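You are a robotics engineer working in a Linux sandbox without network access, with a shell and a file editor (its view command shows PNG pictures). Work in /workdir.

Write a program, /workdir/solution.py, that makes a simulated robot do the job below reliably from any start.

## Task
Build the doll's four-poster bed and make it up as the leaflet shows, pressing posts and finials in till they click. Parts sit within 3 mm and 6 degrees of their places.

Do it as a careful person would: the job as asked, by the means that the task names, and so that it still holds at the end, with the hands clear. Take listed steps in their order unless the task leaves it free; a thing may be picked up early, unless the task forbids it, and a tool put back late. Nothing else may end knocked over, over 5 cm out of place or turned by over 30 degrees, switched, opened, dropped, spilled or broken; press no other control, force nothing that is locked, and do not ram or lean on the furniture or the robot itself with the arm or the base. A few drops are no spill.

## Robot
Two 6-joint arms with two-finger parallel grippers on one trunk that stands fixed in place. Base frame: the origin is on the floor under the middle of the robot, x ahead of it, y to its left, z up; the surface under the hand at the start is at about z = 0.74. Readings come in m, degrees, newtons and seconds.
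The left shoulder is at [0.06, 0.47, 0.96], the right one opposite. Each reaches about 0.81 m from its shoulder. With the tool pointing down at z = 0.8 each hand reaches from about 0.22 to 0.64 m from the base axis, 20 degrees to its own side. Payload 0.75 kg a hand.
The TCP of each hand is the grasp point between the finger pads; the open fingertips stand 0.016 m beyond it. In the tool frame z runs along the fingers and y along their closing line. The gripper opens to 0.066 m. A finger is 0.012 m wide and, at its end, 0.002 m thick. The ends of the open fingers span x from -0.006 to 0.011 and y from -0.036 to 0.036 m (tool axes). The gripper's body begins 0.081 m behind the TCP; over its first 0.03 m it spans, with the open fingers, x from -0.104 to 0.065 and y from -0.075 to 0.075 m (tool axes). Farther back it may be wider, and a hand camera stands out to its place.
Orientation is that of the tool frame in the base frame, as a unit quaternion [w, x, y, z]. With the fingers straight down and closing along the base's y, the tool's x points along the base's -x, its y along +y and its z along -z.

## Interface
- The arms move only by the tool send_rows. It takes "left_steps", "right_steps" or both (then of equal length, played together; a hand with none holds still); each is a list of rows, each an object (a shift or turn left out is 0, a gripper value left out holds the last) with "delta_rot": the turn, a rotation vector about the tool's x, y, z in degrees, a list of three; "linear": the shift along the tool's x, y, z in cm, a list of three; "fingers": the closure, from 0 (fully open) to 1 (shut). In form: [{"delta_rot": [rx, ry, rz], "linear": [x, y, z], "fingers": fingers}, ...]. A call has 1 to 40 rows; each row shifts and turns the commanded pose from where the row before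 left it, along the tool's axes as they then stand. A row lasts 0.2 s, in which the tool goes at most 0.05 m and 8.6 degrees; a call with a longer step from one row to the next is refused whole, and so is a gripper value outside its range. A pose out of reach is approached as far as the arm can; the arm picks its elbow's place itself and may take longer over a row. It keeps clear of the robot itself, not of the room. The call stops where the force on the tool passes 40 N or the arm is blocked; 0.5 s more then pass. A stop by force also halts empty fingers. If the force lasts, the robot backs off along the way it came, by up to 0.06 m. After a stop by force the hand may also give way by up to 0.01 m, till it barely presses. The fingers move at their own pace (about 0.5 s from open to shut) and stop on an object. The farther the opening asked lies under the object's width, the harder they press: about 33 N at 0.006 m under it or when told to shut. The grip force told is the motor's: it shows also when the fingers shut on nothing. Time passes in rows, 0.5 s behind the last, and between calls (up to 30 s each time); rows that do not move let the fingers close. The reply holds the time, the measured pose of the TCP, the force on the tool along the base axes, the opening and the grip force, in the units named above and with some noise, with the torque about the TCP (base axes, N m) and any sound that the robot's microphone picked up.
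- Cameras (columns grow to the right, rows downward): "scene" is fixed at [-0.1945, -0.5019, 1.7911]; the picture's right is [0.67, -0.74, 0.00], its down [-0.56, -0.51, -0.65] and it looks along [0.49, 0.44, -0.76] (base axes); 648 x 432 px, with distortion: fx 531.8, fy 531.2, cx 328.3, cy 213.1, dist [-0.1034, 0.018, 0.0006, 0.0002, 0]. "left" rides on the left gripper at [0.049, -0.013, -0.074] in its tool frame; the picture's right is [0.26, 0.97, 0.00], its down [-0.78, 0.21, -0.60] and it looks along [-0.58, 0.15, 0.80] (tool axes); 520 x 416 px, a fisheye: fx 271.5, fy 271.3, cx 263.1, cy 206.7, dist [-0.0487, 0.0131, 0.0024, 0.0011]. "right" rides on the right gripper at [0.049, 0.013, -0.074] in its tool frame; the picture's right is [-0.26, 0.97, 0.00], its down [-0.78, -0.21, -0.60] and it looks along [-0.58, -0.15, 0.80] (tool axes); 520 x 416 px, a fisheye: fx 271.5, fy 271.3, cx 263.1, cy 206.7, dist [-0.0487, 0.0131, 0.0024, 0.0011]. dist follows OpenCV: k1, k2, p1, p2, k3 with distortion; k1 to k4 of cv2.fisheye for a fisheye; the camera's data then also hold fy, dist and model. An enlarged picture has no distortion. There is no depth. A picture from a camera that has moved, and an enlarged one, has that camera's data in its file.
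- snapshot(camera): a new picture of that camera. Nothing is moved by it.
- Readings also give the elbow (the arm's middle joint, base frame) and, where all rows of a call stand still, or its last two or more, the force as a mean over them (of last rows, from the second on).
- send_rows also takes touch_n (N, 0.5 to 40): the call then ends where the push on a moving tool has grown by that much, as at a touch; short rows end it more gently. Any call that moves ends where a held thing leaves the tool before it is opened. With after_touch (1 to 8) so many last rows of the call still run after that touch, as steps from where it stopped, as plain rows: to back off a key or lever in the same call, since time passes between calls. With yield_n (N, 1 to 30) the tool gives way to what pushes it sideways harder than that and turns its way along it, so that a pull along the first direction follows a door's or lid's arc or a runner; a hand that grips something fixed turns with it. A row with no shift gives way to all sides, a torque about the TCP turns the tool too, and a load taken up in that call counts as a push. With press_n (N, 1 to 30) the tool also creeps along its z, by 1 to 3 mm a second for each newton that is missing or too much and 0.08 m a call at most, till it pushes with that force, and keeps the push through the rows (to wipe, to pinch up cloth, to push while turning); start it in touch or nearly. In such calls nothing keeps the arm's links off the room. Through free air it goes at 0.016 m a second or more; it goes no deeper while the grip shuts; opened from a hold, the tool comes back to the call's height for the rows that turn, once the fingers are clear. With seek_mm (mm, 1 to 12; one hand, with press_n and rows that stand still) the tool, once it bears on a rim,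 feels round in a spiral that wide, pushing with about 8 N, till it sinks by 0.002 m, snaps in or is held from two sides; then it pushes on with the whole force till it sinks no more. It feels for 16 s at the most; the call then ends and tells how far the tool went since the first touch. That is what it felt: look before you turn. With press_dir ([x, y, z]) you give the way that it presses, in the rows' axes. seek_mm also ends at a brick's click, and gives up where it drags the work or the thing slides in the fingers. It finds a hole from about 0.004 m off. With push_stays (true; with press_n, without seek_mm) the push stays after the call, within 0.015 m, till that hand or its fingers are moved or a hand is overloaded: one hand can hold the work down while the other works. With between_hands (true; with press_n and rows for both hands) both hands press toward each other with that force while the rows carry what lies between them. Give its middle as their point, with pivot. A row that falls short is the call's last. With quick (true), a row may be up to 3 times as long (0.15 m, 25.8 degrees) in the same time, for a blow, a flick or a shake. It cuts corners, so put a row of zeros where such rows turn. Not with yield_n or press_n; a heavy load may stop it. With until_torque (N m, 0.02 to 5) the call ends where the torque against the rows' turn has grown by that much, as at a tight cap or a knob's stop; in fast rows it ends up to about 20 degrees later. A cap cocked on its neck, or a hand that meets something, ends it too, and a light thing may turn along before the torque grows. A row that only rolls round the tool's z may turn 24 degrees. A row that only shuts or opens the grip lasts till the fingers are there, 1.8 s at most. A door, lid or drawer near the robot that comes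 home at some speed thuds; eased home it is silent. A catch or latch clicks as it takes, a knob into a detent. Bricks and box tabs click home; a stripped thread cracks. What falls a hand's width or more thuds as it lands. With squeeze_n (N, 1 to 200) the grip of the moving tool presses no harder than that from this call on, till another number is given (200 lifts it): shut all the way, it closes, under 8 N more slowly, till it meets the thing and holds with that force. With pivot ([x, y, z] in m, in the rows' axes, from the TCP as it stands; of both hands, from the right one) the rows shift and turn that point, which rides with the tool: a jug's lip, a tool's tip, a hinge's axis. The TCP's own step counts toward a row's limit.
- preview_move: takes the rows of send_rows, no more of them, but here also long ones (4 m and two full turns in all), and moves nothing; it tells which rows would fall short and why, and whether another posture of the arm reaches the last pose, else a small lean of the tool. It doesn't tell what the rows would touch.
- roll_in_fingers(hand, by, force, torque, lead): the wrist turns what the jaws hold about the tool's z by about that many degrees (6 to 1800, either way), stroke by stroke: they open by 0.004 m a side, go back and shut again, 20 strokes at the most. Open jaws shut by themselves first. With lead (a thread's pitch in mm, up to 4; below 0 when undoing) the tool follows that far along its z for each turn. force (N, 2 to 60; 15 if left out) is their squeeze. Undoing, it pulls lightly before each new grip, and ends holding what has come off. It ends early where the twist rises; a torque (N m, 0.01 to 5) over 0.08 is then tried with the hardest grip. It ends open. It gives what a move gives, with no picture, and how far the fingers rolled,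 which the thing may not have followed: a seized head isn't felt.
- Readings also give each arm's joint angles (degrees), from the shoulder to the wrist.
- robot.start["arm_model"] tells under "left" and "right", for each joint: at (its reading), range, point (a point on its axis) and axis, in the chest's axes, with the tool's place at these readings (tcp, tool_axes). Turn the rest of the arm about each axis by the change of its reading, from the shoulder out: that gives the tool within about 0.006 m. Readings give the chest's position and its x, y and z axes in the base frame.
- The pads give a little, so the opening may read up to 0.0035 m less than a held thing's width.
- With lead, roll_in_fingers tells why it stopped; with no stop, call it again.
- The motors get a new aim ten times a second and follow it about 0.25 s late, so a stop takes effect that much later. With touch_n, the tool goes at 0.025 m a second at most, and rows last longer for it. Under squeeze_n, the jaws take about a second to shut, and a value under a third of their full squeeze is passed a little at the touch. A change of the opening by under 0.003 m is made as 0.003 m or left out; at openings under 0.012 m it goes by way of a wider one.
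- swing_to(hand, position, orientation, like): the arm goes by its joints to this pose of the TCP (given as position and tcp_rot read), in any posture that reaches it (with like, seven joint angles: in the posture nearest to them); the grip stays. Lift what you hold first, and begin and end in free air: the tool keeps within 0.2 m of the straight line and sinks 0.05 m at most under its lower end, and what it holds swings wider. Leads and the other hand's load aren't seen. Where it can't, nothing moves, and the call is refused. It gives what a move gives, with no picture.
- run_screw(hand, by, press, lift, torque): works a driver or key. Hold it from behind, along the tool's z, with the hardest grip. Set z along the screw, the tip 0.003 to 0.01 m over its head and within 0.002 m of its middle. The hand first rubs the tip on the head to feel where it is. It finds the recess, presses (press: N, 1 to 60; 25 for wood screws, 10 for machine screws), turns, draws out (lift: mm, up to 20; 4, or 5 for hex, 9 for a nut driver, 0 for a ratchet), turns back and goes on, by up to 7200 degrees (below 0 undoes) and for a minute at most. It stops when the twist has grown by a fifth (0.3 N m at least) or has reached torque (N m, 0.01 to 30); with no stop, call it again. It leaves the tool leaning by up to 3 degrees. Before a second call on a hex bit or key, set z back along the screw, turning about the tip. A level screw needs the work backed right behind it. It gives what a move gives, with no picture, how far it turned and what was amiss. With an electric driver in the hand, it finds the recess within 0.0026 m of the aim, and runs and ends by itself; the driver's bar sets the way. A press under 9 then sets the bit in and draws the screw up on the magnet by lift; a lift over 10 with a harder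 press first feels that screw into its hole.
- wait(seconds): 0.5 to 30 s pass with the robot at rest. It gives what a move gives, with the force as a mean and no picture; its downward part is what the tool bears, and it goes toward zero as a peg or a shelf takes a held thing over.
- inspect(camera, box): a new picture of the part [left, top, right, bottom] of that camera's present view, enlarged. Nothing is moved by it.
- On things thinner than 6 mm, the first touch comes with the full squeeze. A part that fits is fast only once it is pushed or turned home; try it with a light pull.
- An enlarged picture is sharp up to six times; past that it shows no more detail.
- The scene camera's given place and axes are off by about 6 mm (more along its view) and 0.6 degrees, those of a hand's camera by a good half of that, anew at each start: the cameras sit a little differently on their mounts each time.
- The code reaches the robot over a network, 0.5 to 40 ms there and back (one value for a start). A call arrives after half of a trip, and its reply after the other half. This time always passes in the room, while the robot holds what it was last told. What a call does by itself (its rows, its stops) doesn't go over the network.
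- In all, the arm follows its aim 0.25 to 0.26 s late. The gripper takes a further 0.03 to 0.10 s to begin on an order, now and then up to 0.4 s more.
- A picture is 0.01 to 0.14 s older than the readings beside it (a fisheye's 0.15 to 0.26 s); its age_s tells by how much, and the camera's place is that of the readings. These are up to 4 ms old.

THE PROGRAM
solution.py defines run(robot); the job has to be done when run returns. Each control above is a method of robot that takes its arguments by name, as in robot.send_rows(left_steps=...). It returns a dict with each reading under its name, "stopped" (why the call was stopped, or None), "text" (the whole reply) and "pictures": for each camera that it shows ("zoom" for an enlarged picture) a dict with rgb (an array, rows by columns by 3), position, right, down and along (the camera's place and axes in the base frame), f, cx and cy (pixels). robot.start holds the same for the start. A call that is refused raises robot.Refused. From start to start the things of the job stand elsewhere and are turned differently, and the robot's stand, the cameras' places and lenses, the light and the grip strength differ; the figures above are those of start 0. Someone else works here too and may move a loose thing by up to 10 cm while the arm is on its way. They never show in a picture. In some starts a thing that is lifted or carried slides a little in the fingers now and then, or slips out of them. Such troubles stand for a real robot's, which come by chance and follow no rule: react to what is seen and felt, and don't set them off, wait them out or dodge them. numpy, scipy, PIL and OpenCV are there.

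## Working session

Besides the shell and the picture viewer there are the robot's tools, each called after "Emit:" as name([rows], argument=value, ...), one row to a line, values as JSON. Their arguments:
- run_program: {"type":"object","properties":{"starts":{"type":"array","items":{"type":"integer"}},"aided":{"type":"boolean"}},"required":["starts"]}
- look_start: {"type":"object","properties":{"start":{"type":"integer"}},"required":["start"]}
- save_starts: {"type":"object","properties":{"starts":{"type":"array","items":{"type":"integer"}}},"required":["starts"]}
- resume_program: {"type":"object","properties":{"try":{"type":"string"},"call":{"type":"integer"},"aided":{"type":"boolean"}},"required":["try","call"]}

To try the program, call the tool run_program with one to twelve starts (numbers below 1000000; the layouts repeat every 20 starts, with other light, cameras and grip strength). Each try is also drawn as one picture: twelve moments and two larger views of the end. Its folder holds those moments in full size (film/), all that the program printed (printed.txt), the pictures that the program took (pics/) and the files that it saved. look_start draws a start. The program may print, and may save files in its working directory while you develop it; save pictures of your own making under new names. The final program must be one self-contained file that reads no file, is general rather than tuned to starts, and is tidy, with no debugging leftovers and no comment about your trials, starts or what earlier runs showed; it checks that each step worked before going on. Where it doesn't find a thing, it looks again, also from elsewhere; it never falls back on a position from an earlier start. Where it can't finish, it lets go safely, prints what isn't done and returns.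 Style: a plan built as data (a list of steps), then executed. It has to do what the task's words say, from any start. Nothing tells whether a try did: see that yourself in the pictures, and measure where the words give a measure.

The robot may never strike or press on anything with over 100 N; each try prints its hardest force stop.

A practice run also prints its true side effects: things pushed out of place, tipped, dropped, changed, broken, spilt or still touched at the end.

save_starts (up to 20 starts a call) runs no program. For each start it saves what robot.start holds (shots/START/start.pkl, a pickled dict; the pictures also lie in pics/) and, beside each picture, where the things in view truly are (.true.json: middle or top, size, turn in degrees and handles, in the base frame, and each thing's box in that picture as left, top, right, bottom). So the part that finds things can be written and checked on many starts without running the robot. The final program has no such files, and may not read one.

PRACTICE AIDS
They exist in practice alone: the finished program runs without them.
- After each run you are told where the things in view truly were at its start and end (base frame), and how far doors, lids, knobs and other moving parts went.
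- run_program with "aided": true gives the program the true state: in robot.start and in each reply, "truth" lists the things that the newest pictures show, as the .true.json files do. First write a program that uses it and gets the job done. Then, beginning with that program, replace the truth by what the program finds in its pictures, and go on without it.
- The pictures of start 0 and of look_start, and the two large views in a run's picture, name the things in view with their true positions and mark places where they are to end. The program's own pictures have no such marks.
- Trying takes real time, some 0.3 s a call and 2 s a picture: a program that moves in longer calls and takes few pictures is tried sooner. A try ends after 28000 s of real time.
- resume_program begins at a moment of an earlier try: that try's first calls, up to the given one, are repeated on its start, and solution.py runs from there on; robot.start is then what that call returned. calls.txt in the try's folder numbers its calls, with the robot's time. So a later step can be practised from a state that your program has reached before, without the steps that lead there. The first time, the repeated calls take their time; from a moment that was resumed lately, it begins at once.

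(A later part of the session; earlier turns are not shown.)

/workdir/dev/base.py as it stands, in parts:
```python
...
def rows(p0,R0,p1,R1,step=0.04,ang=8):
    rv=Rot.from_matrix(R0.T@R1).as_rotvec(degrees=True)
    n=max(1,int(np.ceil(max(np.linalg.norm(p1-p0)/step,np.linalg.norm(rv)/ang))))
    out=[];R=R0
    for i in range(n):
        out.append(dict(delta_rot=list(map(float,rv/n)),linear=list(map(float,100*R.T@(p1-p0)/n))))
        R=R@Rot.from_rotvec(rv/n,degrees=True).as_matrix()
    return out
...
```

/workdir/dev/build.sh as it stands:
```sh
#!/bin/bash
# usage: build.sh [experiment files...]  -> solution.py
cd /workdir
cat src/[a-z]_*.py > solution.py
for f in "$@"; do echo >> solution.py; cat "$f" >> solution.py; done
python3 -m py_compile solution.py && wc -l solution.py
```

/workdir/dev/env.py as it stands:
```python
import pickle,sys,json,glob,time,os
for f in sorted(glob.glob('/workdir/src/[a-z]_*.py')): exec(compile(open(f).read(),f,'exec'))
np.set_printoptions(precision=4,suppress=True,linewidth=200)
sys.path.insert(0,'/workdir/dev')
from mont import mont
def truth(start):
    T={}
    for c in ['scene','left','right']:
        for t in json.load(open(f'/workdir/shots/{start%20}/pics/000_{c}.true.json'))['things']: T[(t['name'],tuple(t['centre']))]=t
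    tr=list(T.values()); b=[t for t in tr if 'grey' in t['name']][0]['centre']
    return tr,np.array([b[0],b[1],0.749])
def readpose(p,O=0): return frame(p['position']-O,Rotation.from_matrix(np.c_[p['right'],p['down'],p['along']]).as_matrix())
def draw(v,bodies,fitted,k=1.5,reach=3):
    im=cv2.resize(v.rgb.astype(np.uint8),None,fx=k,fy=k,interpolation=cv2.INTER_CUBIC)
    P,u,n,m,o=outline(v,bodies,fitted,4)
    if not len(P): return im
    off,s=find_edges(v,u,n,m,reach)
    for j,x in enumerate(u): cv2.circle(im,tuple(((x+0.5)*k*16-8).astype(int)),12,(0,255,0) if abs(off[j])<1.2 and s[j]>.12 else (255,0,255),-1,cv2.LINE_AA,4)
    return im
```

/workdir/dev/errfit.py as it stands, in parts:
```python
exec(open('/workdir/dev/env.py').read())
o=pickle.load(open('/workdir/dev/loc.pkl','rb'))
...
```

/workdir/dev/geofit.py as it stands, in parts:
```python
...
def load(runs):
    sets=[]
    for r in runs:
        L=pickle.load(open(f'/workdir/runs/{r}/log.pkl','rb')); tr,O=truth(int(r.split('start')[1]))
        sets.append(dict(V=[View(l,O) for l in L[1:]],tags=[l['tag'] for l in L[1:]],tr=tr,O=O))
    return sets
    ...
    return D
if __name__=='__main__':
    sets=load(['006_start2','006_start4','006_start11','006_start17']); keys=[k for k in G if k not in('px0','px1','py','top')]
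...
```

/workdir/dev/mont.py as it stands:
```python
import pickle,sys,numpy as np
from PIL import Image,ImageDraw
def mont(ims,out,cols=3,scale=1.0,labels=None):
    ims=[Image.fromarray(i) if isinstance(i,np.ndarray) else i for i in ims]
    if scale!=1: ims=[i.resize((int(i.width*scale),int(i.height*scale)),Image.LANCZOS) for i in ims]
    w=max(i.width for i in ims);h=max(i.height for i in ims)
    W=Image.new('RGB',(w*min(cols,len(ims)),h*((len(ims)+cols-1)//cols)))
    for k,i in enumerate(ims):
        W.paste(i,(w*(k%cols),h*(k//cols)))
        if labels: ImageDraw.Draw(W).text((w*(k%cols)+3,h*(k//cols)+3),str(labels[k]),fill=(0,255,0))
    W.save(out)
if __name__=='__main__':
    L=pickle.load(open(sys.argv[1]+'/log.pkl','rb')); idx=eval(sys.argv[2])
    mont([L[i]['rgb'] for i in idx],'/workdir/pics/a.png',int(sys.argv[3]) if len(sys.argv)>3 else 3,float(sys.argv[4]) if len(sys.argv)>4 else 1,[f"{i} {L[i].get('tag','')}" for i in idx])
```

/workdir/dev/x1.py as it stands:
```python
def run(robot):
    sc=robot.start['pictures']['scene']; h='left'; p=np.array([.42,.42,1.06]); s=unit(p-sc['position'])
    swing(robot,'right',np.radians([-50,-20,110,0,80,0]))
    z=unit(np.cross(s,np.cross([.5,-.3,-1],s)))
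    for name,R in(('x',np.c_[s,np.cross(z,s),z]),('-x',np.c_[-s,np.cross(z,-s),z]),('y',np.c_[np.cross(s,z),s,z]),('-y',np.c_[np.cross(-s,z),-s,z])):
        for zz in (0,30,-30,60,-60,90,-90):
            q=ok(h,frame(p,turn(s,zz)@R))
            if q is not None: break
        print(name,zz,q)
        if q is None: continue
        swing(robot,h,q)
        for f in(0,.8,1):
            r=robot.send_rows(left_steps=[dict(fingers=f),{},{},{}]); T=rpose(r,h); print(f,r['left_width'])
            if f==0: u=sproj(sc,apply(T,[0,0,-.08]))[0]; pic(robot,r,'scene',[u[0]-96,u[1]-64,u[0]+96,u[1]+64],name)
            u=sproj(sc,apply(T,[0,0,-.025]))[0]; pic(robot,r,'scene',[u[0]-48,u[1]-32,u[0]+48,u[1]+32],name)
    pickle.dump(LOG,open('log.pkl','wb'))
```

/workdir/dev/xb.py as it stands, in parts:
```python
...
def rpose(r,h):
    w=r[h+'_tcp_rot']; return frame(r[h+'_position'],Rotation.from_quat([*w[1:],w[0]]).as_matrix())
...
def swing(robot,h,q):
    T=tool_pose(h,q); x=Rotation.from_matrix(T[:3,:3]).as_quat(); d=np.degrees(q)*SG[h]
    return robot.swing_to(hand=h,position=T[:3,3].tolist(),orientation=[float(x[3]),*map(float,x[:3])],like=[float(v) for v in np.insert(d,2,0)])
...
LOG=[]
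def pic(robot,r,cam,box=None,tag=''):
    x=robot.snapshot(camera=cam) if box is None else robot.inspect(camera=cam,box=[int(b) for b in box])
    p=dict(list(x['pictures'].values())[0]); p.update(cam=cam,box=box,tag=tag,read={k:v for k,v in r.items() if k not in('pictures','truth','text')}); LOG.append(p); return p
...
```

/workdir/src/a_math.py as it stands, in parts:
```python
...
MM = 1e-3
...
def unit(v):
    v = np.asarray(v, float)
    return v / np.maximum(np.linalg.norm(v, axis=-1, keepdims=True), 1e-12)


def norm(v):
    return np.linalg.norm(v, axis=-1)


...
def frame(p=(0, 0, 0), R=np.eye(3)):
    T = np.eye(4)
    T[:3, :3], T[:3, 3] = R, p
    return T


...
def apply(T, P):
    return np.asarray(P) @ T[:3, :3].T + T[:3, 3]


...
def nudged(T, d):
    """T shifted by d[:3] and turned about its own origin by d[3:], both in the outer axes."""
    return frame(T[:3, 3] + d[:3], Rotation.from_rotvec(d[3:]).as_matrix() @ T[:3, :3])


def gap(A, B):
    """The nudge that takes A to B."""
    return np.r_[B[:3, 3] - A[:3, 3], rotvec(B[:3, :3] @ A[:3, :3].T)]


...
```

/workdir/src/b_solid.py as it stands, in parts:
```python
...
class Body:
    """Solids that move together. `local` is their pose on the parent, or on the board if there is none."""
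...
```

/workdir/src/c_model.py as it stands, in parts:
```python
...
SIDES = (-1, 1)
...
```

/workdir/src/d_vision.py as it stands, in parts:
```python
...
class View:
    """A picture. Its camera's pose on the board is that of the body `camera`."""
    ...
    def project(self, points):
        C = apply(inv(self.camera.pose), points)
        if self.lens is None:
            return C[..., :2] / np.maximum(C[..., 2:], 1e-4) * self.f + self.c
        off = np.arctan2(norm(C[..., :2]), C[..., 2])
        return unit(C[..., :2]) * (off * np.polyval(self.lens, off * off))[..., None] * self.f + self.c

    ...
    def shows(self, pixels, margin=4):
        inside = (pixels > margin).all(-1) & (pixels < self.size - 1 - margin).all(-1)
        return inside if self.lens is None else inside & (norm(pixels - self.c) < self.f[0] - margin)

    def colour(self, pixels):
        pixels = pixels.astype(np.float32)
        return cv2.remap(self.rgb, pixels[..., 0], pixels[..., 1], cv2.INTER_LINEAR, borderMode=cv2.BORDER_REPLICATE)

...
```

Emit:
run_program(starts=[0], aided=true)

```text
start 0: the program crashed; ended at 7 s after 4 calls; force stops 0; side effects: none; picture: runs/011_start0/film.png
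truly, at the start (base frame, m): linen trundle middle [0.392, 0.094, 0.758], turned 71.0 degrees; headboard middle [0.39, 0.255, 0.777], turned -90.0 degrees; footboard middle [0.39, -0.115, 0.766], turned -90.0 degrees; striped mattress middle [0.555, 0.458, 0.758], turned -99.0 degrees; patchwork quilt middle [0.657, 0.339, 0.753], turned 158.0 degrees; bed pillow middle [0.427, 0.258, 0.755], turned -12.0 degrees; canopy frame middle [0.487, -0.133, 0.757], turned -105.0 degrees; bed post middle [0.595, -0.095, 0.808], turned -90.0 degrees; bed post middle [0.595, -0.153, 0.808], turned -90.0 degrees; bed post middle [0.595, -0.211, 0.808], turned -90.0 degrees; bed post middle [0.595, -0.269, 0.808], turned -90.0 degrees; brass finial middle [0.332, 0.304, 0.748], turned -167.0 degrees; brass finial middle [0.466, 0.418, 0.755], turned -20.0 degrees; brass finial middle [0.456, -0.02, 0.755], turned 33.0 degrees; brass finial middle [0.31, -0.235, 0.746], turned 125.0 degrees; grey project board middle [0.5, 0.07, 0.751], turned -90.0 degrees
truly, at the end (base frame, m): linen trundle middle [0.392, 0.094, 0.758], turned 71.0 degrees; headboard middle [0.39, 0.255, 0.777], turned -90.0 degrees; footboard middle [0.39, -0.115, 0.766], turned -90.0 degrees; striped mattress middle [0.555, 0.458, 0.758], turned -99.0 degrees; patchwork quilt middle [0.657, 0.339, 0.753], turned 158.0 degrees; bed pillow middle [0.427, 0.258, 0.755], turned -12.0 degrees; canopy frame middle [0.487, -0.133, 0.757], turned -105.0 degrees; bed post middle [0.595, -0.095, 0.808], turned -90.0 degrees; bed post middle [0.595, -0.153, 0.808], turned -90.0 degrees; bed post middle [0.595, -0.211, 0.808], turned -90.0 degrees; bed post middle [0.595, -0.269, 0.808], turned -90.0 degrees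; brass finial middle [0.332, 0.304, 0.748], turned -167.0 degrees; brass finial middle [0.466, 0.418, 0.755], turned -20.0 degrees; brass finial middle [0.456, -0.02, 0.755], turned 33.0 degrees; brass finial middle [0.31, -0.235, 0.746], turned 125.0 degrees
x 0 [ 0.276  -0.0857  1.8856 -0.8412  1.3811  2.4291]
0 0.0659
Traceback (most recent call last):
  File "solution.py", line 529, in run
    if f==0: u=sproj(sc,apply(T,[0,0,-.08]))[0]; pic(robot,r,'scene',[u[0]-96,u[1]-64,u[0]+96,u[1]+64],name)
                                                 ~~~^^^^^^^^^^^^^^^^^^^^^^^^^^^^^^^^^^^^^^^^^^^^^^^^^^^^^^^^
  File "solution.py", line 506, in pic
    x=robot.snapshot(camera=cam) if box is None else robot.inspect(camera=cam,box=[int(b) for b in box])
                                                     ~~~~~~~~~~~~~^^^^^^^^^^^^^^^^^^^^^^^^^^^^^^^^^^^^^^
Refused: -12 is not a number from 0 to 432
```

```bash
cd /workdir && sed -i 's/p=np.array(\[.42,.42,1.06\])/p=np.array([.42,.25,.98])/; s/u=sproj(sc,apply(T,\[0,0,-.08\]))\[0\];/u=np.maximum(sproj(sc,apply(T,[0,0,-.08]))[0],[97,65]);/' dev/x1.py && dev/build.sh dev/xb.py dev/x1.py
```

```text
531 solution.py
```

Emit:
run_program(starts=[0], aided=true)

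```text
start 0: the program ran to its end; ended at 33 s after 33 calls; force stops 0; side effects: none; picture: runs/012_start0/film.png
truly, at the start (base frame, m): linen trundle middle [0.392, 0.094, 0.758], turned 71.0 degrees; headboard middle [0.39, 0.255, 0.777], turned -90.0 degrees; footboard middle [0.39, -0.115, 0.766], turned -90.0 degrees; striped mattress middle [0.555, 0.458, 0.758], turned -99.0 degrees; patchwork quilt middle [0.657, 0.339, 0.753], turned 158.0 degrees; bed pillow middle [0.427, 0.258, 0.755], turned -12.0 degrees; canopy frame middle [0.487, -0.133, 0.757], turned -105.0 degrees; bed post middle [0.595, -0.095, 0.808], turned -90.0 degrees; bed post middle [0.595, -0.153, 0.808], turned -90.0 degrees; bed post middle [0.595, -0.211, 0.808], turned -90.0 degrees; bed post middle [0.595, -0.269, 0.808], turned -90.0 degrees; brass finial middle [0.332, 0.304, 0.748], turned -167.0 degrees; brass finial middle [0.466, 0.418, 0.755], turned -20.0 degrees; brass finial middle [0.456, -0.02, 0.755], turned 33.0 degrees; brass finial middle [0.31, -0.235, 0.746], turned 125.0 degrees; grey project board middle [0.5, 0.07, 0.751], turned -90.0 degrees
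truly, at the end (base frame, m): linen trundle middle [0.392, 0.094, 0.758], turned 71.0 degrees; headboard middle [0.39, 0.255, 0.777], turned -90.0 degrees; footboard middle [0.39, -0.115, 0.766], turned -90.0 degrees; striped mattress middle [0.555, 0.458, 0.758], turned -99.0 degrees; patchwork quilt middle [0.657, 0.339, 0.753], turned 158.0 degrees; bed pillow middle [0.427, 0.258, 0.755], turned -12.0 degrees; canopy frame middle [0.487, -0.133, 0.757], turned -105.0 degrees; bed post middle [0.595, -0.095, 0.808], turned -90.0 degrees; bed post middle [0.595, -0.153, 0.808], turned -90.0 degrees; bed post middle [0.595, -0.211, 0.808], turned -90.0 degrees; bed post middle [0.595, -0.269, 0.808], turned -90.0 degrees; brass finial middle [0.332, 0.304, 0.748], turned -167.0 degrees; brass finial middle [0.466, 0.418, 0.755], turned -20.0 degrees; brass finial middle [0.456, -0.02, 0.755], turned 33.0 degrees; brass finial middle [0.31, -0.235, 0.746], turned 125.0 degrees; grey project board middle [0.5, 0.07, 0.751], turned -90.0 degrees
x 0 [-0.1924  0.0562  2.0654 -1.1361  0.9479  2.4882]
0 0.0659
0.8 0.013
1 0.0
-x 0 [-0.1924  0.0562  2.0654 -1.1361  0.9479 -0.6534]
0 0.0659
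0.8 0.0133
1 0.0
y 0 [-0.1924  0.0562  2.0654 -1.1361  0.9479  0.9174]
0 0.0659
0.8 0.013
1 0.0
-y 0 [-0.1924  0.0562  2.0654 -1.1361  0.9479 -2.2242]
0 0.0659
0.8 0.013
1 0.0
```

```bash
cd /workdir && python3 dev/mont.py runs/012_start0 "[0,1,3,8,9,11]" 3 0.9
```

```text
(no output)
```

View /workdir/pics/a.png

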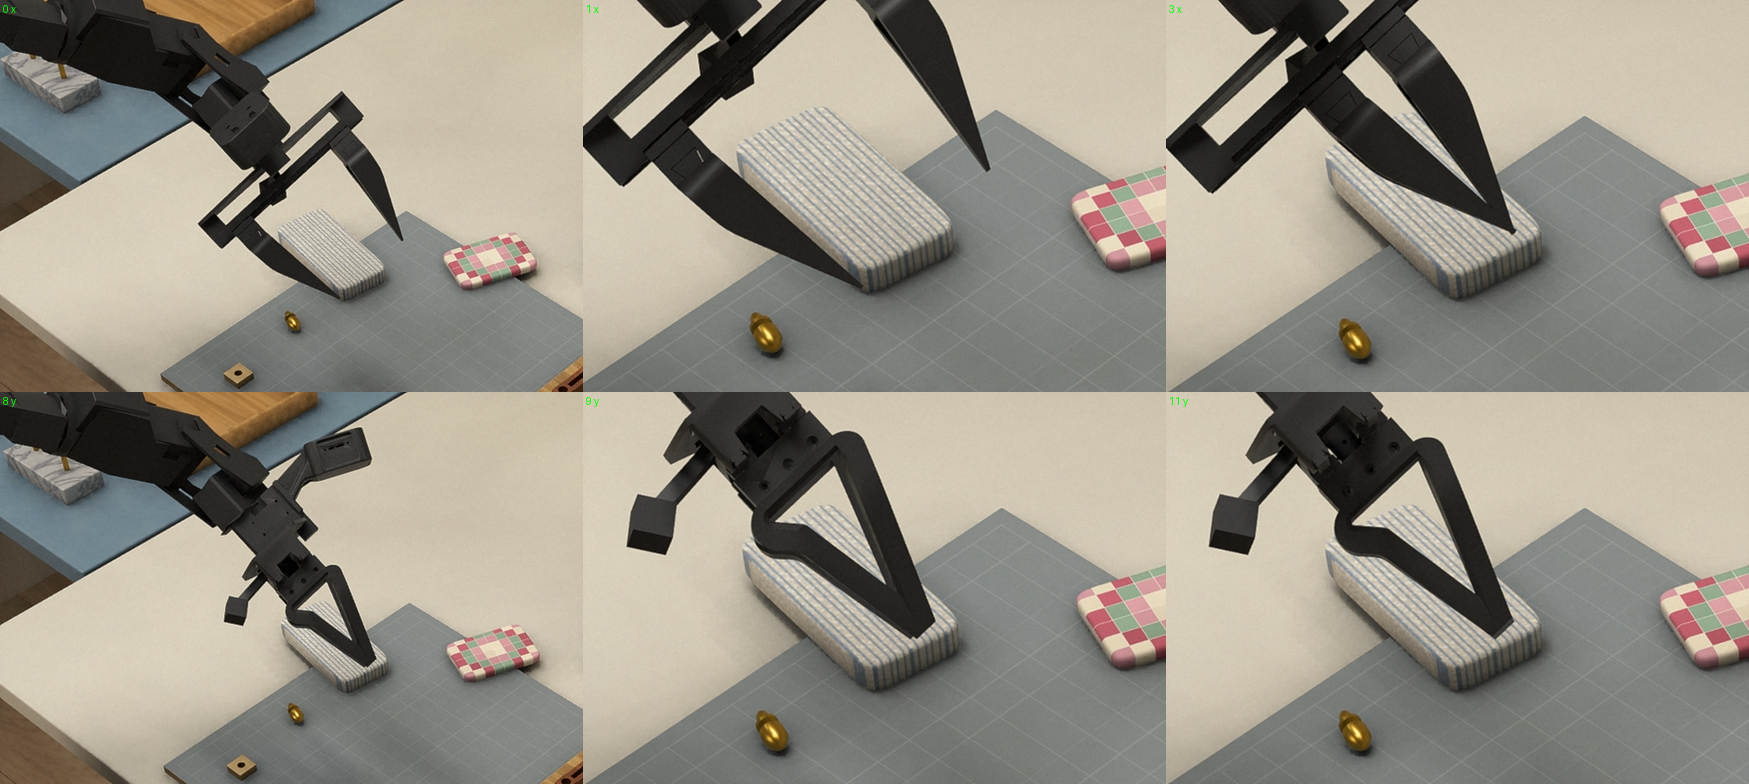

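```bash
cd /workdir && cat > dev/a1.py <<'EOF'
exec(open('/workdir/dev/env.py').read()); exec(open('/workdir/dev/xb.py').read())
L=pickle.load(open(f'runs/012_start0/log.pkl','rb')); ims=[]
def ortho(l,ax,a0,a1,z0,z1,k,step,off=0):
    T=rpose(l['read'],'left'); v=View(l,Body(local=readpose(l))); A,Zs=np.meshgrid(np.arange(a0,a1,1/k),np.arange(z0,z1,1/k)); P=np.zeros((*A.shape,3)); P[...,ax]=A; P[...,2]=Zs; P[...,1-ax]=off
    u=v.project(apply(T,P*MM)).astype(np.float32); im=cv2.remap(l['rgb'],u[...,0],u[...,1],cv2.INTER_CUBIC); im=(255*(im/255.)**.55).astype(np.uint8)
    for a in range(int(np.ceil(a0/step))*step,a1,step):
        x=int((a-a0)*k); im[:,x]=im[:,x]*.6+np.array([0,100,100]); cv2.putText(im,str(a),(x+2,10),0,.35,(255,0,0))
    for z in range(int(np.ceil(z0/step))*step,z1,step):
        y=int((z-z0)*k); im[y]=im[y]*.6+np.array([0,100,100]); cv2.putText(im,str(z),(0,y-2),0,.35,(255,0,0))
    return im
if __name__=='__main__':
  mont([ortho(L[3],1,-45,45,-100,35,6,10),ortho(L[11],0,-45,75,-100,35,6,10),ortho(L[8],0,-130,90,-300,35,2.42,20)],'pics/a.png',3)
EOF
python3 dev/a1.py
```

```text
(no output)
```

View /workdir/pics/a.png

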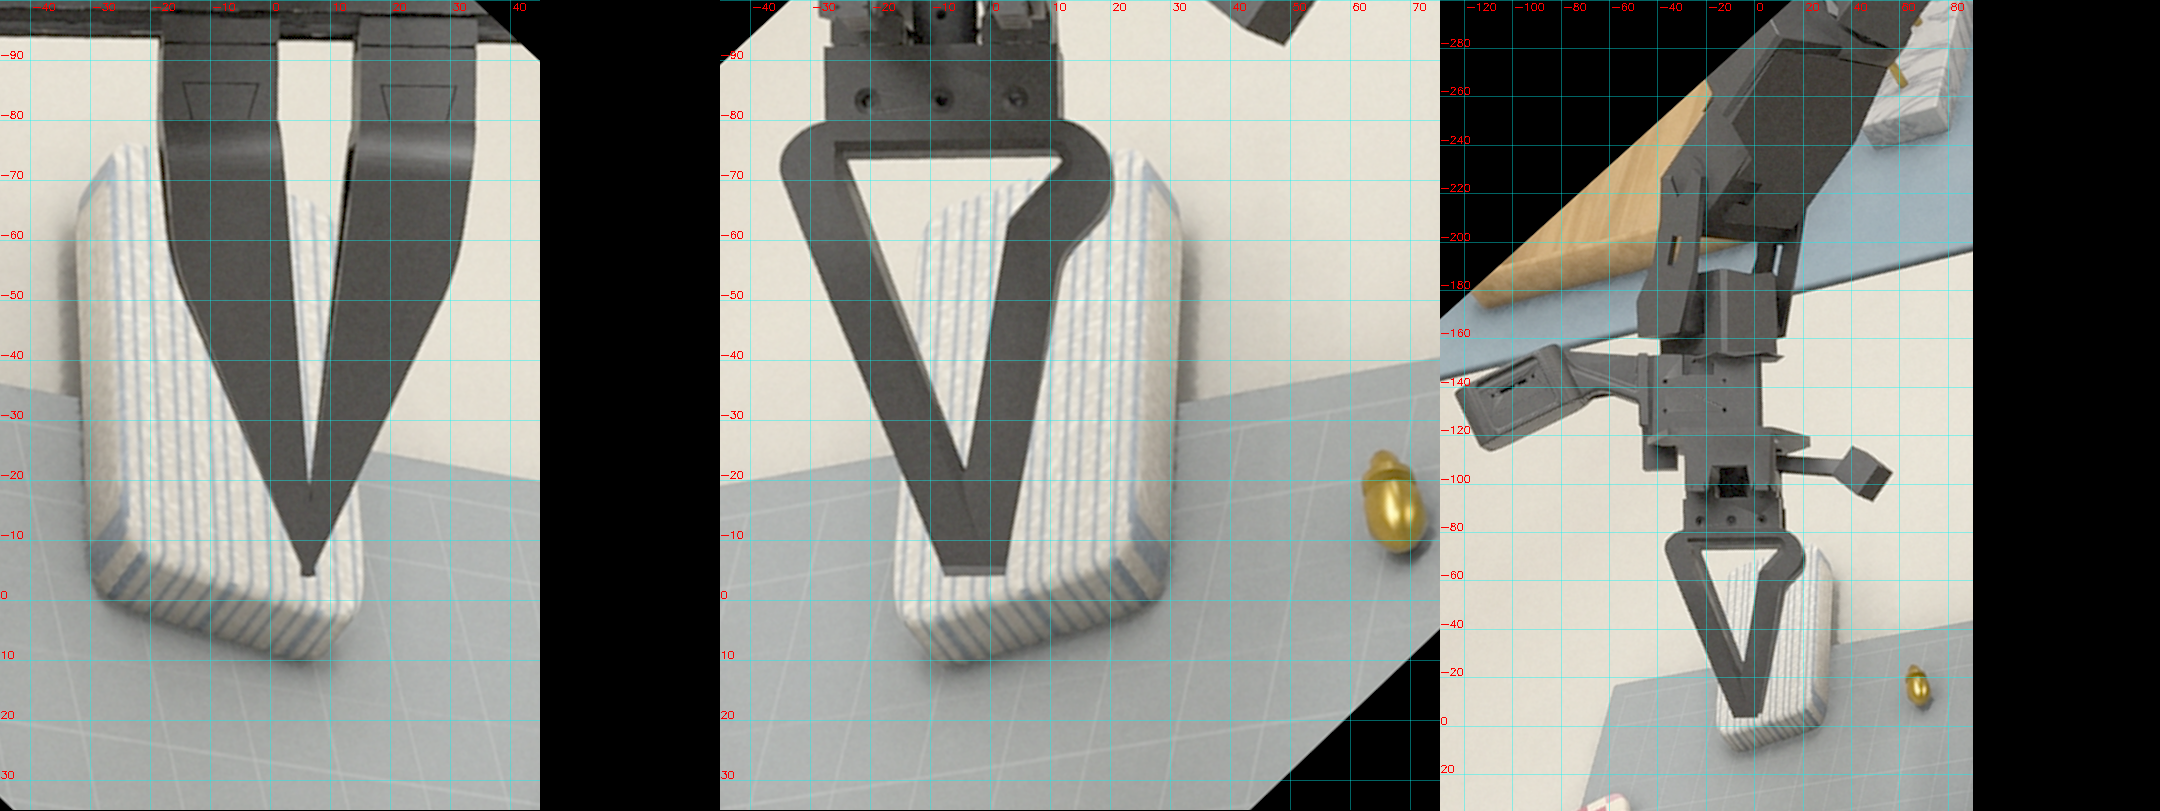

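```bash
cd /workdir && cat > dev/x1.py <<'EOF'
def run(robot):
    for h,a in(('left',25),('right',-25)):
        swing(robot,h,np.radians([a,-5,95,0,75,0]))
        for f in(0,.4,.75,1):
            r=robot.send_rows(**{h+'_steps':[dict(fingers=f),{},{},{}]})
            if f in(0,.75): pic(robot,r,h,None,f)
            pic(robot,r,h,[130,90,390,350],f)
            if f==.75: pic(robot,r,h,[200,120,320,240],f)
    pickle.dump(LOG,open('log.pkl','wb'))
EOF
dev/build.sh dev/xb.py dev/x1.py
```

```text
524 solution.py
```

Emit:
run_program(starts=[2,5,8], aided=true)

```text
start 2: the program ran to its end; ended at 16 s after 24 calls; force stops 0; side effects: none; picture: runs/013_start2/film.png
truly, at the start (base frame, m): linen trundle middle [0.346, -0.042, 0.758], turned -153.0 degrees; headboard middle [0.34, 0.155, 0.777], turned -90.0 degrees; footboard middle [0.34, -0.215, 0.766], turned -90.0 degrees; striped mattress middle [0.393, 0.203, 0.758], turned 88.0 degrees; patchwork quilt middle [0.519, 0.359, 0.753], turned 87.0 degrees; bed pillow middle [0.393, 0.303, 0.755], turned -171.0 degrees; canopy frame middle [0.44, -0.26, 0.757], turned -90.0 degrees; bed post middle [0.545, -0.195, 0.808], turned -90.0 degrees; bed post middle [0.545, -0.253, 0.808], turned -90.0 degrees; bed post middle [0.545, -0.311, 0.808], turned -90.0 degrees; bed post middle [0.545, -0.369, 0.808], turned -90.0 degrees; brass finial middle [0.275, 0.18, 0.746], turned -173.0 degrees; brass finial middle [0.566, 0.153, 0.755], turned -105.0 degrees; brass finial middle [0.518, -0.261, 0.755], turned 60.0 degrees; brass finial middle [0.357, -0.385, 0.755], turned 127.0 degrees; grey project board middle [0.45, -0.03, 0.751], turned -90.0 degrees
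truly, at the end (base frame, m): linen trundle middle [0.346, -0.042, 0.758], turned -153.0 degrees; headboard middle [0.34, 0.155, 0.777], turned -90.0 degrees; footboard middle [0.34, -0.215, 0.766], turned -90.0 degrees; striped mattress middle [0.393, 0.203, 0.758], turned 88.0 degrees; patchwork quilt middle [0.519, 0.359, 0.753], turned 87.0 degrees; bed pillow middle [0.393, 0.303, 0.755], turned -171.0 degrees; canopy frame middle [0.44, -0.26, 0.757], turned -90.0 degrees; bed post middle [0.545, -0.195, 0.808], turned -90.0 degrees; bed post middle [0.545, -0.253, 0.808], turned -90.0 degrees; bed post middle [0.545, -0.311, 0.808], turned -90.0 degrees; bed post middle [0.545, -0.369, 0.808], turned -90.0 degrees; brass finial middle [0.275, 0.18, 0.746], turned -173.0 degrees; brass finial middle [0.566, 0.153, 0.755], turned -105.0 degrees; brass finial middle [0.518, -0.261, 0.755], turned 60.0 degrees; brass finial middle [0.357, -0.385, 0.755], turned 127.0 degrees

start 5: the program ran to its end; ended at 17 s after 24 calls; force stops 0; side effects: none; picture: runs/013_start5/film.png
truly, at the start (base frame, m): linen trundle middle [0.378, 0.057, 0.758], turned -21.0 degrees; headboard middle [0.39, 0.155, 0.777], turned -90.0 degrees; footboard middle [0.39, -0.215, 0.766], turned -90.0 degrees; striped mattress middle [0.631, 0.305, 0.758], turned -35.0 degrees; patchwork quilt middle [0.51, 0.219, 0.753], turned 68.0 degrees; bed pillow middle [0.383, 0.342, 0.755], turned 175.0 degrees; canopy frame middle [0.517, -0.351, 0.757], turned 83.0 degrees; bed post middle [0.595, -0.195, 0.808], turned -90.0 degrees; bed post middle [0.595, -0.253, 0.808], turned -90.0 degrees; bed post middle [0.595, -0.311, 0.808], turned -90.0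 degrees; bed post middle [0.595, -0.369, 0.808], turned -90.0 degrees; brass finial middle [0.349, 0.169, 0.755], turned 42.0 degrees; brass finial middle [0.497, 0.336, 0.755], turned -59.0 degrees; brass finial middle [0.458, -0.217, 0.755], turned -96.0 degrees; brass finial middle [0.434, -0.387, 0.755], turned -16.0 degrees; grey project board middle [0.5, -0.03, 0.751], turned -90.0 degrees
truly, at the end (base frame, m): linen trundle middle [0.378, 0.057, 0.758], turned -21.0 degrees; headboard middle [0.39, 0.155, 0.777], turned -90.0 degrees; footboard middle [0.39, -0.215, 0.766], turned -90.0 degrees; striped mattress middle [0.631, 0.305, 0.758], turned -35.0 degrees; patchwork quilt middle [0.51, 0.219, 0.753], turned 68.0 degrees; bed pillow middle [0.383, 0.342, 0.755], turned 175.0 degrees; canopy frame middle [0.517, -0.351, 0.757], turned 83.0 degrees; bed post middle [0.595, -0.195, 0.808], turned -90.0 degrees; bed post middle [0.595, -0.253, 0.808], turned -90.0 degrees; bed post middle [0.595, -0.311, 0.808], turned -90.0 degrees; bed post middle [0.595, -0.369, 0.808], turned -90.0 degrees; brass finial middle [0.349, 0.169, 0.755], turned 42.0 degrees; brass finial middle [0.497, 0.336, 0.755], turned -59.0 degrees; brass finial middle [0.458, -0.217, 0.755], turned -96.0 degrees; brass finial middle [0.434, -0.387, 0.755], turned -16.0 degrees

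start 8: the program ran to its end; ended at 17 s after 24 calls; force stops 0; side effects: none; picture: runs/013_start8/film.png
truly, at the start (base frame, m): linen trundle middle [0.397, 0.02, 0.758], turned -90.0 degrees; headboard middle [0.39, 0.205, 0.777], turned -90.0 degrees; footboard middle [0.39, -0.165, 0.766], turned -90.0 degrees; striped mattress middle [0.472, 0.296, 0.758], turned 69.0 degrees; patchwork quilt middle [0.628, 0.2, 0.753], turned -90.0 degrees; bed pillow middle [0.347, 0.113, 0.755], turned -99.0 degrees; canopy frame middle [0.498, -0.242, 0.757], turned -63.0 degrees; bed post middle [0.595, -0.145, 0.808], turned -90.0 degrees; bed post middle [0.595, -0.203, 0.808], turned -90.0 degrees; bed post middle [0.595, -0.261, 0.808], turned -90.0 degrees; bed post middle [0.595, -0.319, 0.808], turned -90.0 degrees; brass finial middle [0.546, 0.316, 0.755], turned 104.0 degrees; brass finial middle [0.414, 0.101, 0.755], turned -117.0 degrees; brass finial middle [0.36, -0.22, 0.755], turned -53.0 degrees; brass finial middle [0.328, -0.112, 0.746], turned -118.0 degrees; grey project board middle [0.5, 0.02, 0.751], turned -90.0 degrees
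truly, at the end (base frame, m): linen trundle middle [0.397, 0.02, 0.758], turned -90.0 degrees; headboard middle [0.39, 0.205, 0.777], turned -90.0 degrees; footboard middle [0.39, -0.165, 0.766], turned -90.0 degrees; striped mattress middle [0.472, 0.296, 0.758], turned 69.0 degrees; patchwork quilt middle [0.628, 0.2, 0.753], turned -90.0 degrees; bed pillow middle [0.347, 0.113, 0.755], turned -99.0 degrees; canopy frame middle [0.498, -0.242, 0.757], turned -63.0 degrees; bed post middle [0.595, -0.145, 0.808], turned -90.0 degrees; bed post middle [0.595, -0.203, 0.808], turned -90.0 degrees; bed post middle [0.595, -0.261, 0.808], turned -90.0 degrees; bed post middle [0.595, -0.319, 0.808], turned -90.0 degrees; brass finial middle [0.546, 0.316, 0.755], turned 104.0 degrees; brass finial middle [0.414, 0.101, 0.755], turned -117.0 degrees; brass finial middle [0.36, -0.22, 0.755], turned -53.0 degrees; brass finial middle [0.328, -0.112, 0.746], turned -118.0 degrees
```

```bash
cd /workdir && cat > dev/fingfit.py <<'EOF'
exec(open('/workdir/dev/env.py').read()); exec(open('/workdir/dev/xb.py').read())
from scipy.optimize import least_squares
def mount(h):
    s=1 if h=='left' else -1
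    return frame([.0488,-s*.013,-.0742],Rotation.from_matrix(np.c_[[s*.256,.9666,0],[-.776,s*.206,-.597],[-.577,s*.153,.802]]).as_matrix())
def pts(S,a,w):
    a0,a1,b0,b1,hw,c1,d1=S; P=[]
    for d in(0,44):
        for x in(3.4-hw-c1*d,3.4+hw+d1*d):
            for y in(a0+a1*d,b0+b1*d): P.append([x,a*(w*500+y),16-d])
    return np.array(P)
S=np.array([-1.7,.105,1.1,.45,4.9,.377,.21]); D=[]
for st in(2,5,8):
    for l in pickle.load(open(f'runs/013_start{st}/log.pkl','rb')):
        if l['box'] and l['tag']<1: D.append(((st,l['cam']),l,l['read'][l['cam']+'_width']))
keys=sorted({d[0] for d in D}); M={k:mount(k[1]) for k in keys}
def edges(k,l,w,reach):
    v=View(l,Body(local=M[k])); g=np.log(v.rgb.mean(2)+6); out=[]
    for a in SIDES:
        P=pts(S,a,w)*MM; u=v.project(P); hull=ConvexHull(u).vertices
        for i,j in zip(hull,np.roll(hull,-1)):
            if i>=4 and j>=4: continue
            t=unit(u[j]-u[i]); n=np.array([t[1],-t[0]]); p=u[i]+np.arange(3,norm(u[j]-u[i])-3,4)[:,None]*t; p=p[v.shows(p,8)]
            if not len(p): continue
            s=np.arange(-reach,reach+.1,.25); pr=v.colour(p[:,None]+s[:,None]*n).mean(2); d=(pr[:,8:]-pr[:,:-8]); sc=d/(pr[:,:-8]+10)*(pr[:,:-8]<np.percentile(pr,35)+25); b=sc.argmax(1)
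            for m in range(len(p)):
                lo=max(b[m]-6,0); bb=lo+d[m,lo:b[m]+7].argmax()
                if d[m,bb]>15: out.append((a,i,j,*(p[m]+n*s[bb+4])))
    return v,np.array(out)
for reach in(40,25,10,5,4):
    E=[(k,w,*edges(k,l,w,reach)) for k,l,w in D]
    def res(x):
        R=[]
        for k,w,v,e in E:
            n=keys.index(k); v.camera.local=nudged(mount(k[1]),x[7+6*n:13+6*n]*1e-3); U={a:v.project(pts(x[:7],a,w)*MM) for a in SIDES}
            A=np.array([U[int(r[0])][int(r[1])] for r in e]); B=np.array([U[int(r[0])][int(r[2])] for r in e]); t=unit(B-A); d=e[:,3:]-A
            R.append((d[:,0]*t[:,1]-d[:,1]*t[:,0])*(v.f[0]/543)**-.5)
        return np.r_[np.concatenate(R),np.tile([.3,.3,.3,.15,.15,.15],len(keys))*x[7:],(x[:7]-[-1.7,.105,1.1,.45,4.9,.377,.21])*np.array([1,10,1,10,1,10,10])*(30 if reach>20 else .5)]
    x=np.r_[S,np.concatenate([gap(mount(k[1]),M[k])*1e3 for k in keys])]
    o=least_squares(res,x,loss='soft_l1' if reach>20 else 'cauchy',f_scale=max(reach/8,.7),max_nfev=25); S=o.x[:7]
    for n,k in enumerate(keys): M[k]=nudged(mount(k[1]),o.x[7+6*n:13+6*n]*1e-3)
    print(reach,S,np.median(abs(o.fun)))
for n,k in enumerate(keys): print(k,o.x[7+6*n:10+6*n].round(1),np.degrees(o.x[10+6*n:13+6*n]*1e-3).round(2))
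ims=[]
for k,w,v,e in E[:4]+E[-4:]:
    im=(255*(v.rgb/255)**.6).astype(np.uint8); v.camera.local=M[k]
    for a in SIDES:
        u=v.project(pts(S,a,w)*MM); cv2.polylines(im,[(u[ConvexHull(u).vertices]*16).astype(np.int32)],True,(0,255,0),1,cv2.LINE_AA,4)
    ims.append(im)
mont(ims,'pics/a.png',4,.9)
EOF
time python3 dev/fingfit.py
```

```text
40 [0.0422 0.1203 2.9074 0.4493 4.5222 0.3909 0.2074] 1.281908871567663
25 [-0.0723  0.112   1.7778  0.4574  4.9206  0.3793  0.1972] 0.509349484115126
10 [-0.119   0.1033  1.6909  0.4526  4.9587  0.3704  0.1893] 0.2805013017333423
5 [-0.1252  0.1026  1.7471  0.4504  4.9406  0.371   0.1882] 0.2661778402176481
4 [-0.1276  0.1027  1.7263  0.4512  4.9445  0.3712  0.188 ] 0.2770577974714429
(2, 'left') [-3.7  5.3  7.7] [-0.14  0.65  0.02]
(2, 'right') [1.1 0.8 1.2] [-0.06  0.78  0.12]
(5, 'left') [1.1 3.7 0.3] [ 0.32  0.35 -0.13]
(5, 'right') [ 2.4 -0.3 -0.7] [0.19 0.36 0.21]
(8, 'left') [-4.7  4.1 10.2] [-0.09  0.17 -0.18]
(8, 'right') [-2.9  4.7 -2. ] [-0.02  0.13  0.12]
real	1m0.212s
user	1m5.115s
sys	0m0.472s
```

View /workdir/pics/a.png

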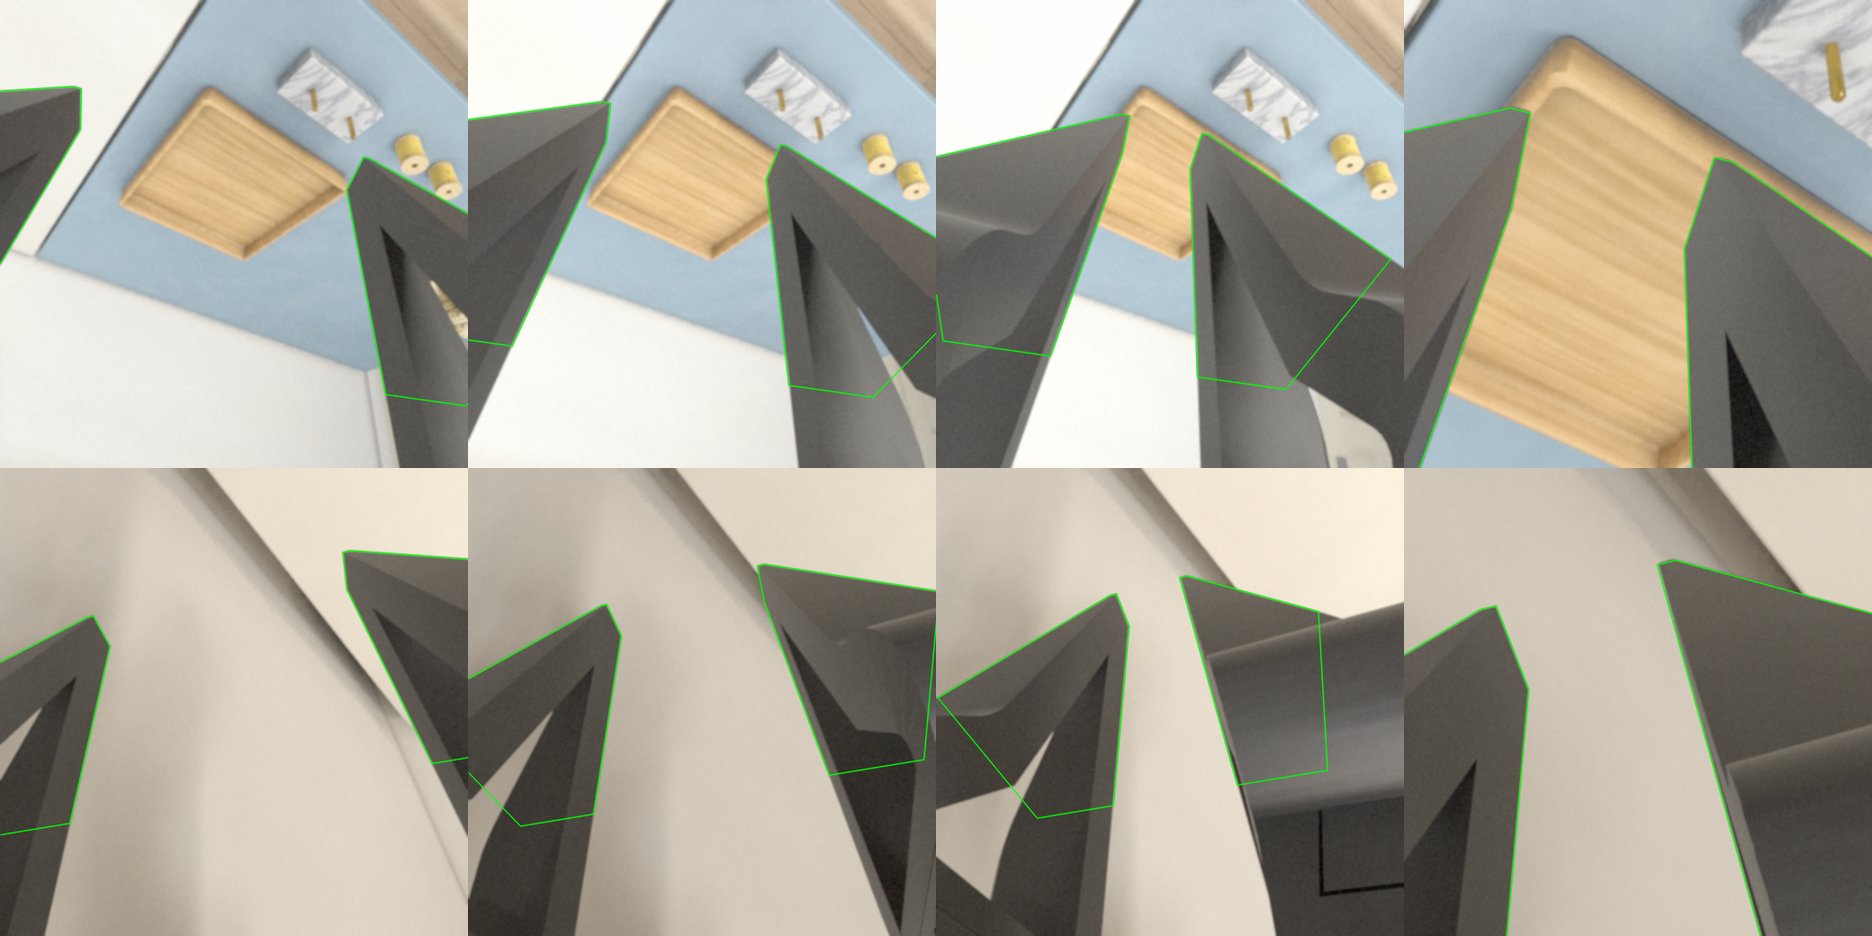

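```bash
cd /workdir
cat > dev/a1.py <<'EOF'
exec(open('/workdir/dev/env.py').read())
names=set()
for s in range(20):
    tr,O=truth(s); names|={t['name'] for t in tr}
    for t in tr:
        if 'leaflet' in t['name']: print(s,(np.array(t['centre'])-O).round(3),t['size'],t.get('yaw'),t.get('tilt'))
print(names)
tr,O=truth(3)
for t in tr:
    if t['name'] in('linen trundle','bed frame','grey project board'): print(t)
EOF
python3 dev/a1.py
```

```text
{'striped mattress', 'linen trundle', 'headboard', 'bed pillow', 'bed frame', 'patchwork quilt', 'bed post', 'grey project board', 'canopy frame', 'brass finial', 'footboard'}
{'name': 'linen trundle', 'centre': [0.314, 0.056, 0.758], 'size': [0.104, 0.082, 0.018], 'yaw': 178.0, 'tilt': 0, 'foot_top_z': [0.749, 0.766], 'box': [372, 1, 454, 98]}
{'name': 'grey project board', 'centre': [0.45, 0.02, 0.751], 'size': [0.78, 0.32, 0.022], 'yaw': -90.0, 'tilt': 0, 'foot_top_z': [0.74, 0.762], 'box': [118, -21, 560, 245]}
```

```bash
cd /workdir && cat > dev/a1.py <<'EOF'
exec(open('/workdir/dev/env.py').read())
ims=[]
for s in (1,4,6,9,13,15,18,19):
    st=pickle.load(open(f'shots/{s}/start.pkl','rb')); ims.append(st['pictures']['scene']['rgb'])
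mont(ims,'pics/a.png',4,.75,[1,4,6,9,13,15,18,19])
EOF
python3 dev/a1.py
```

```text
(no output)
```

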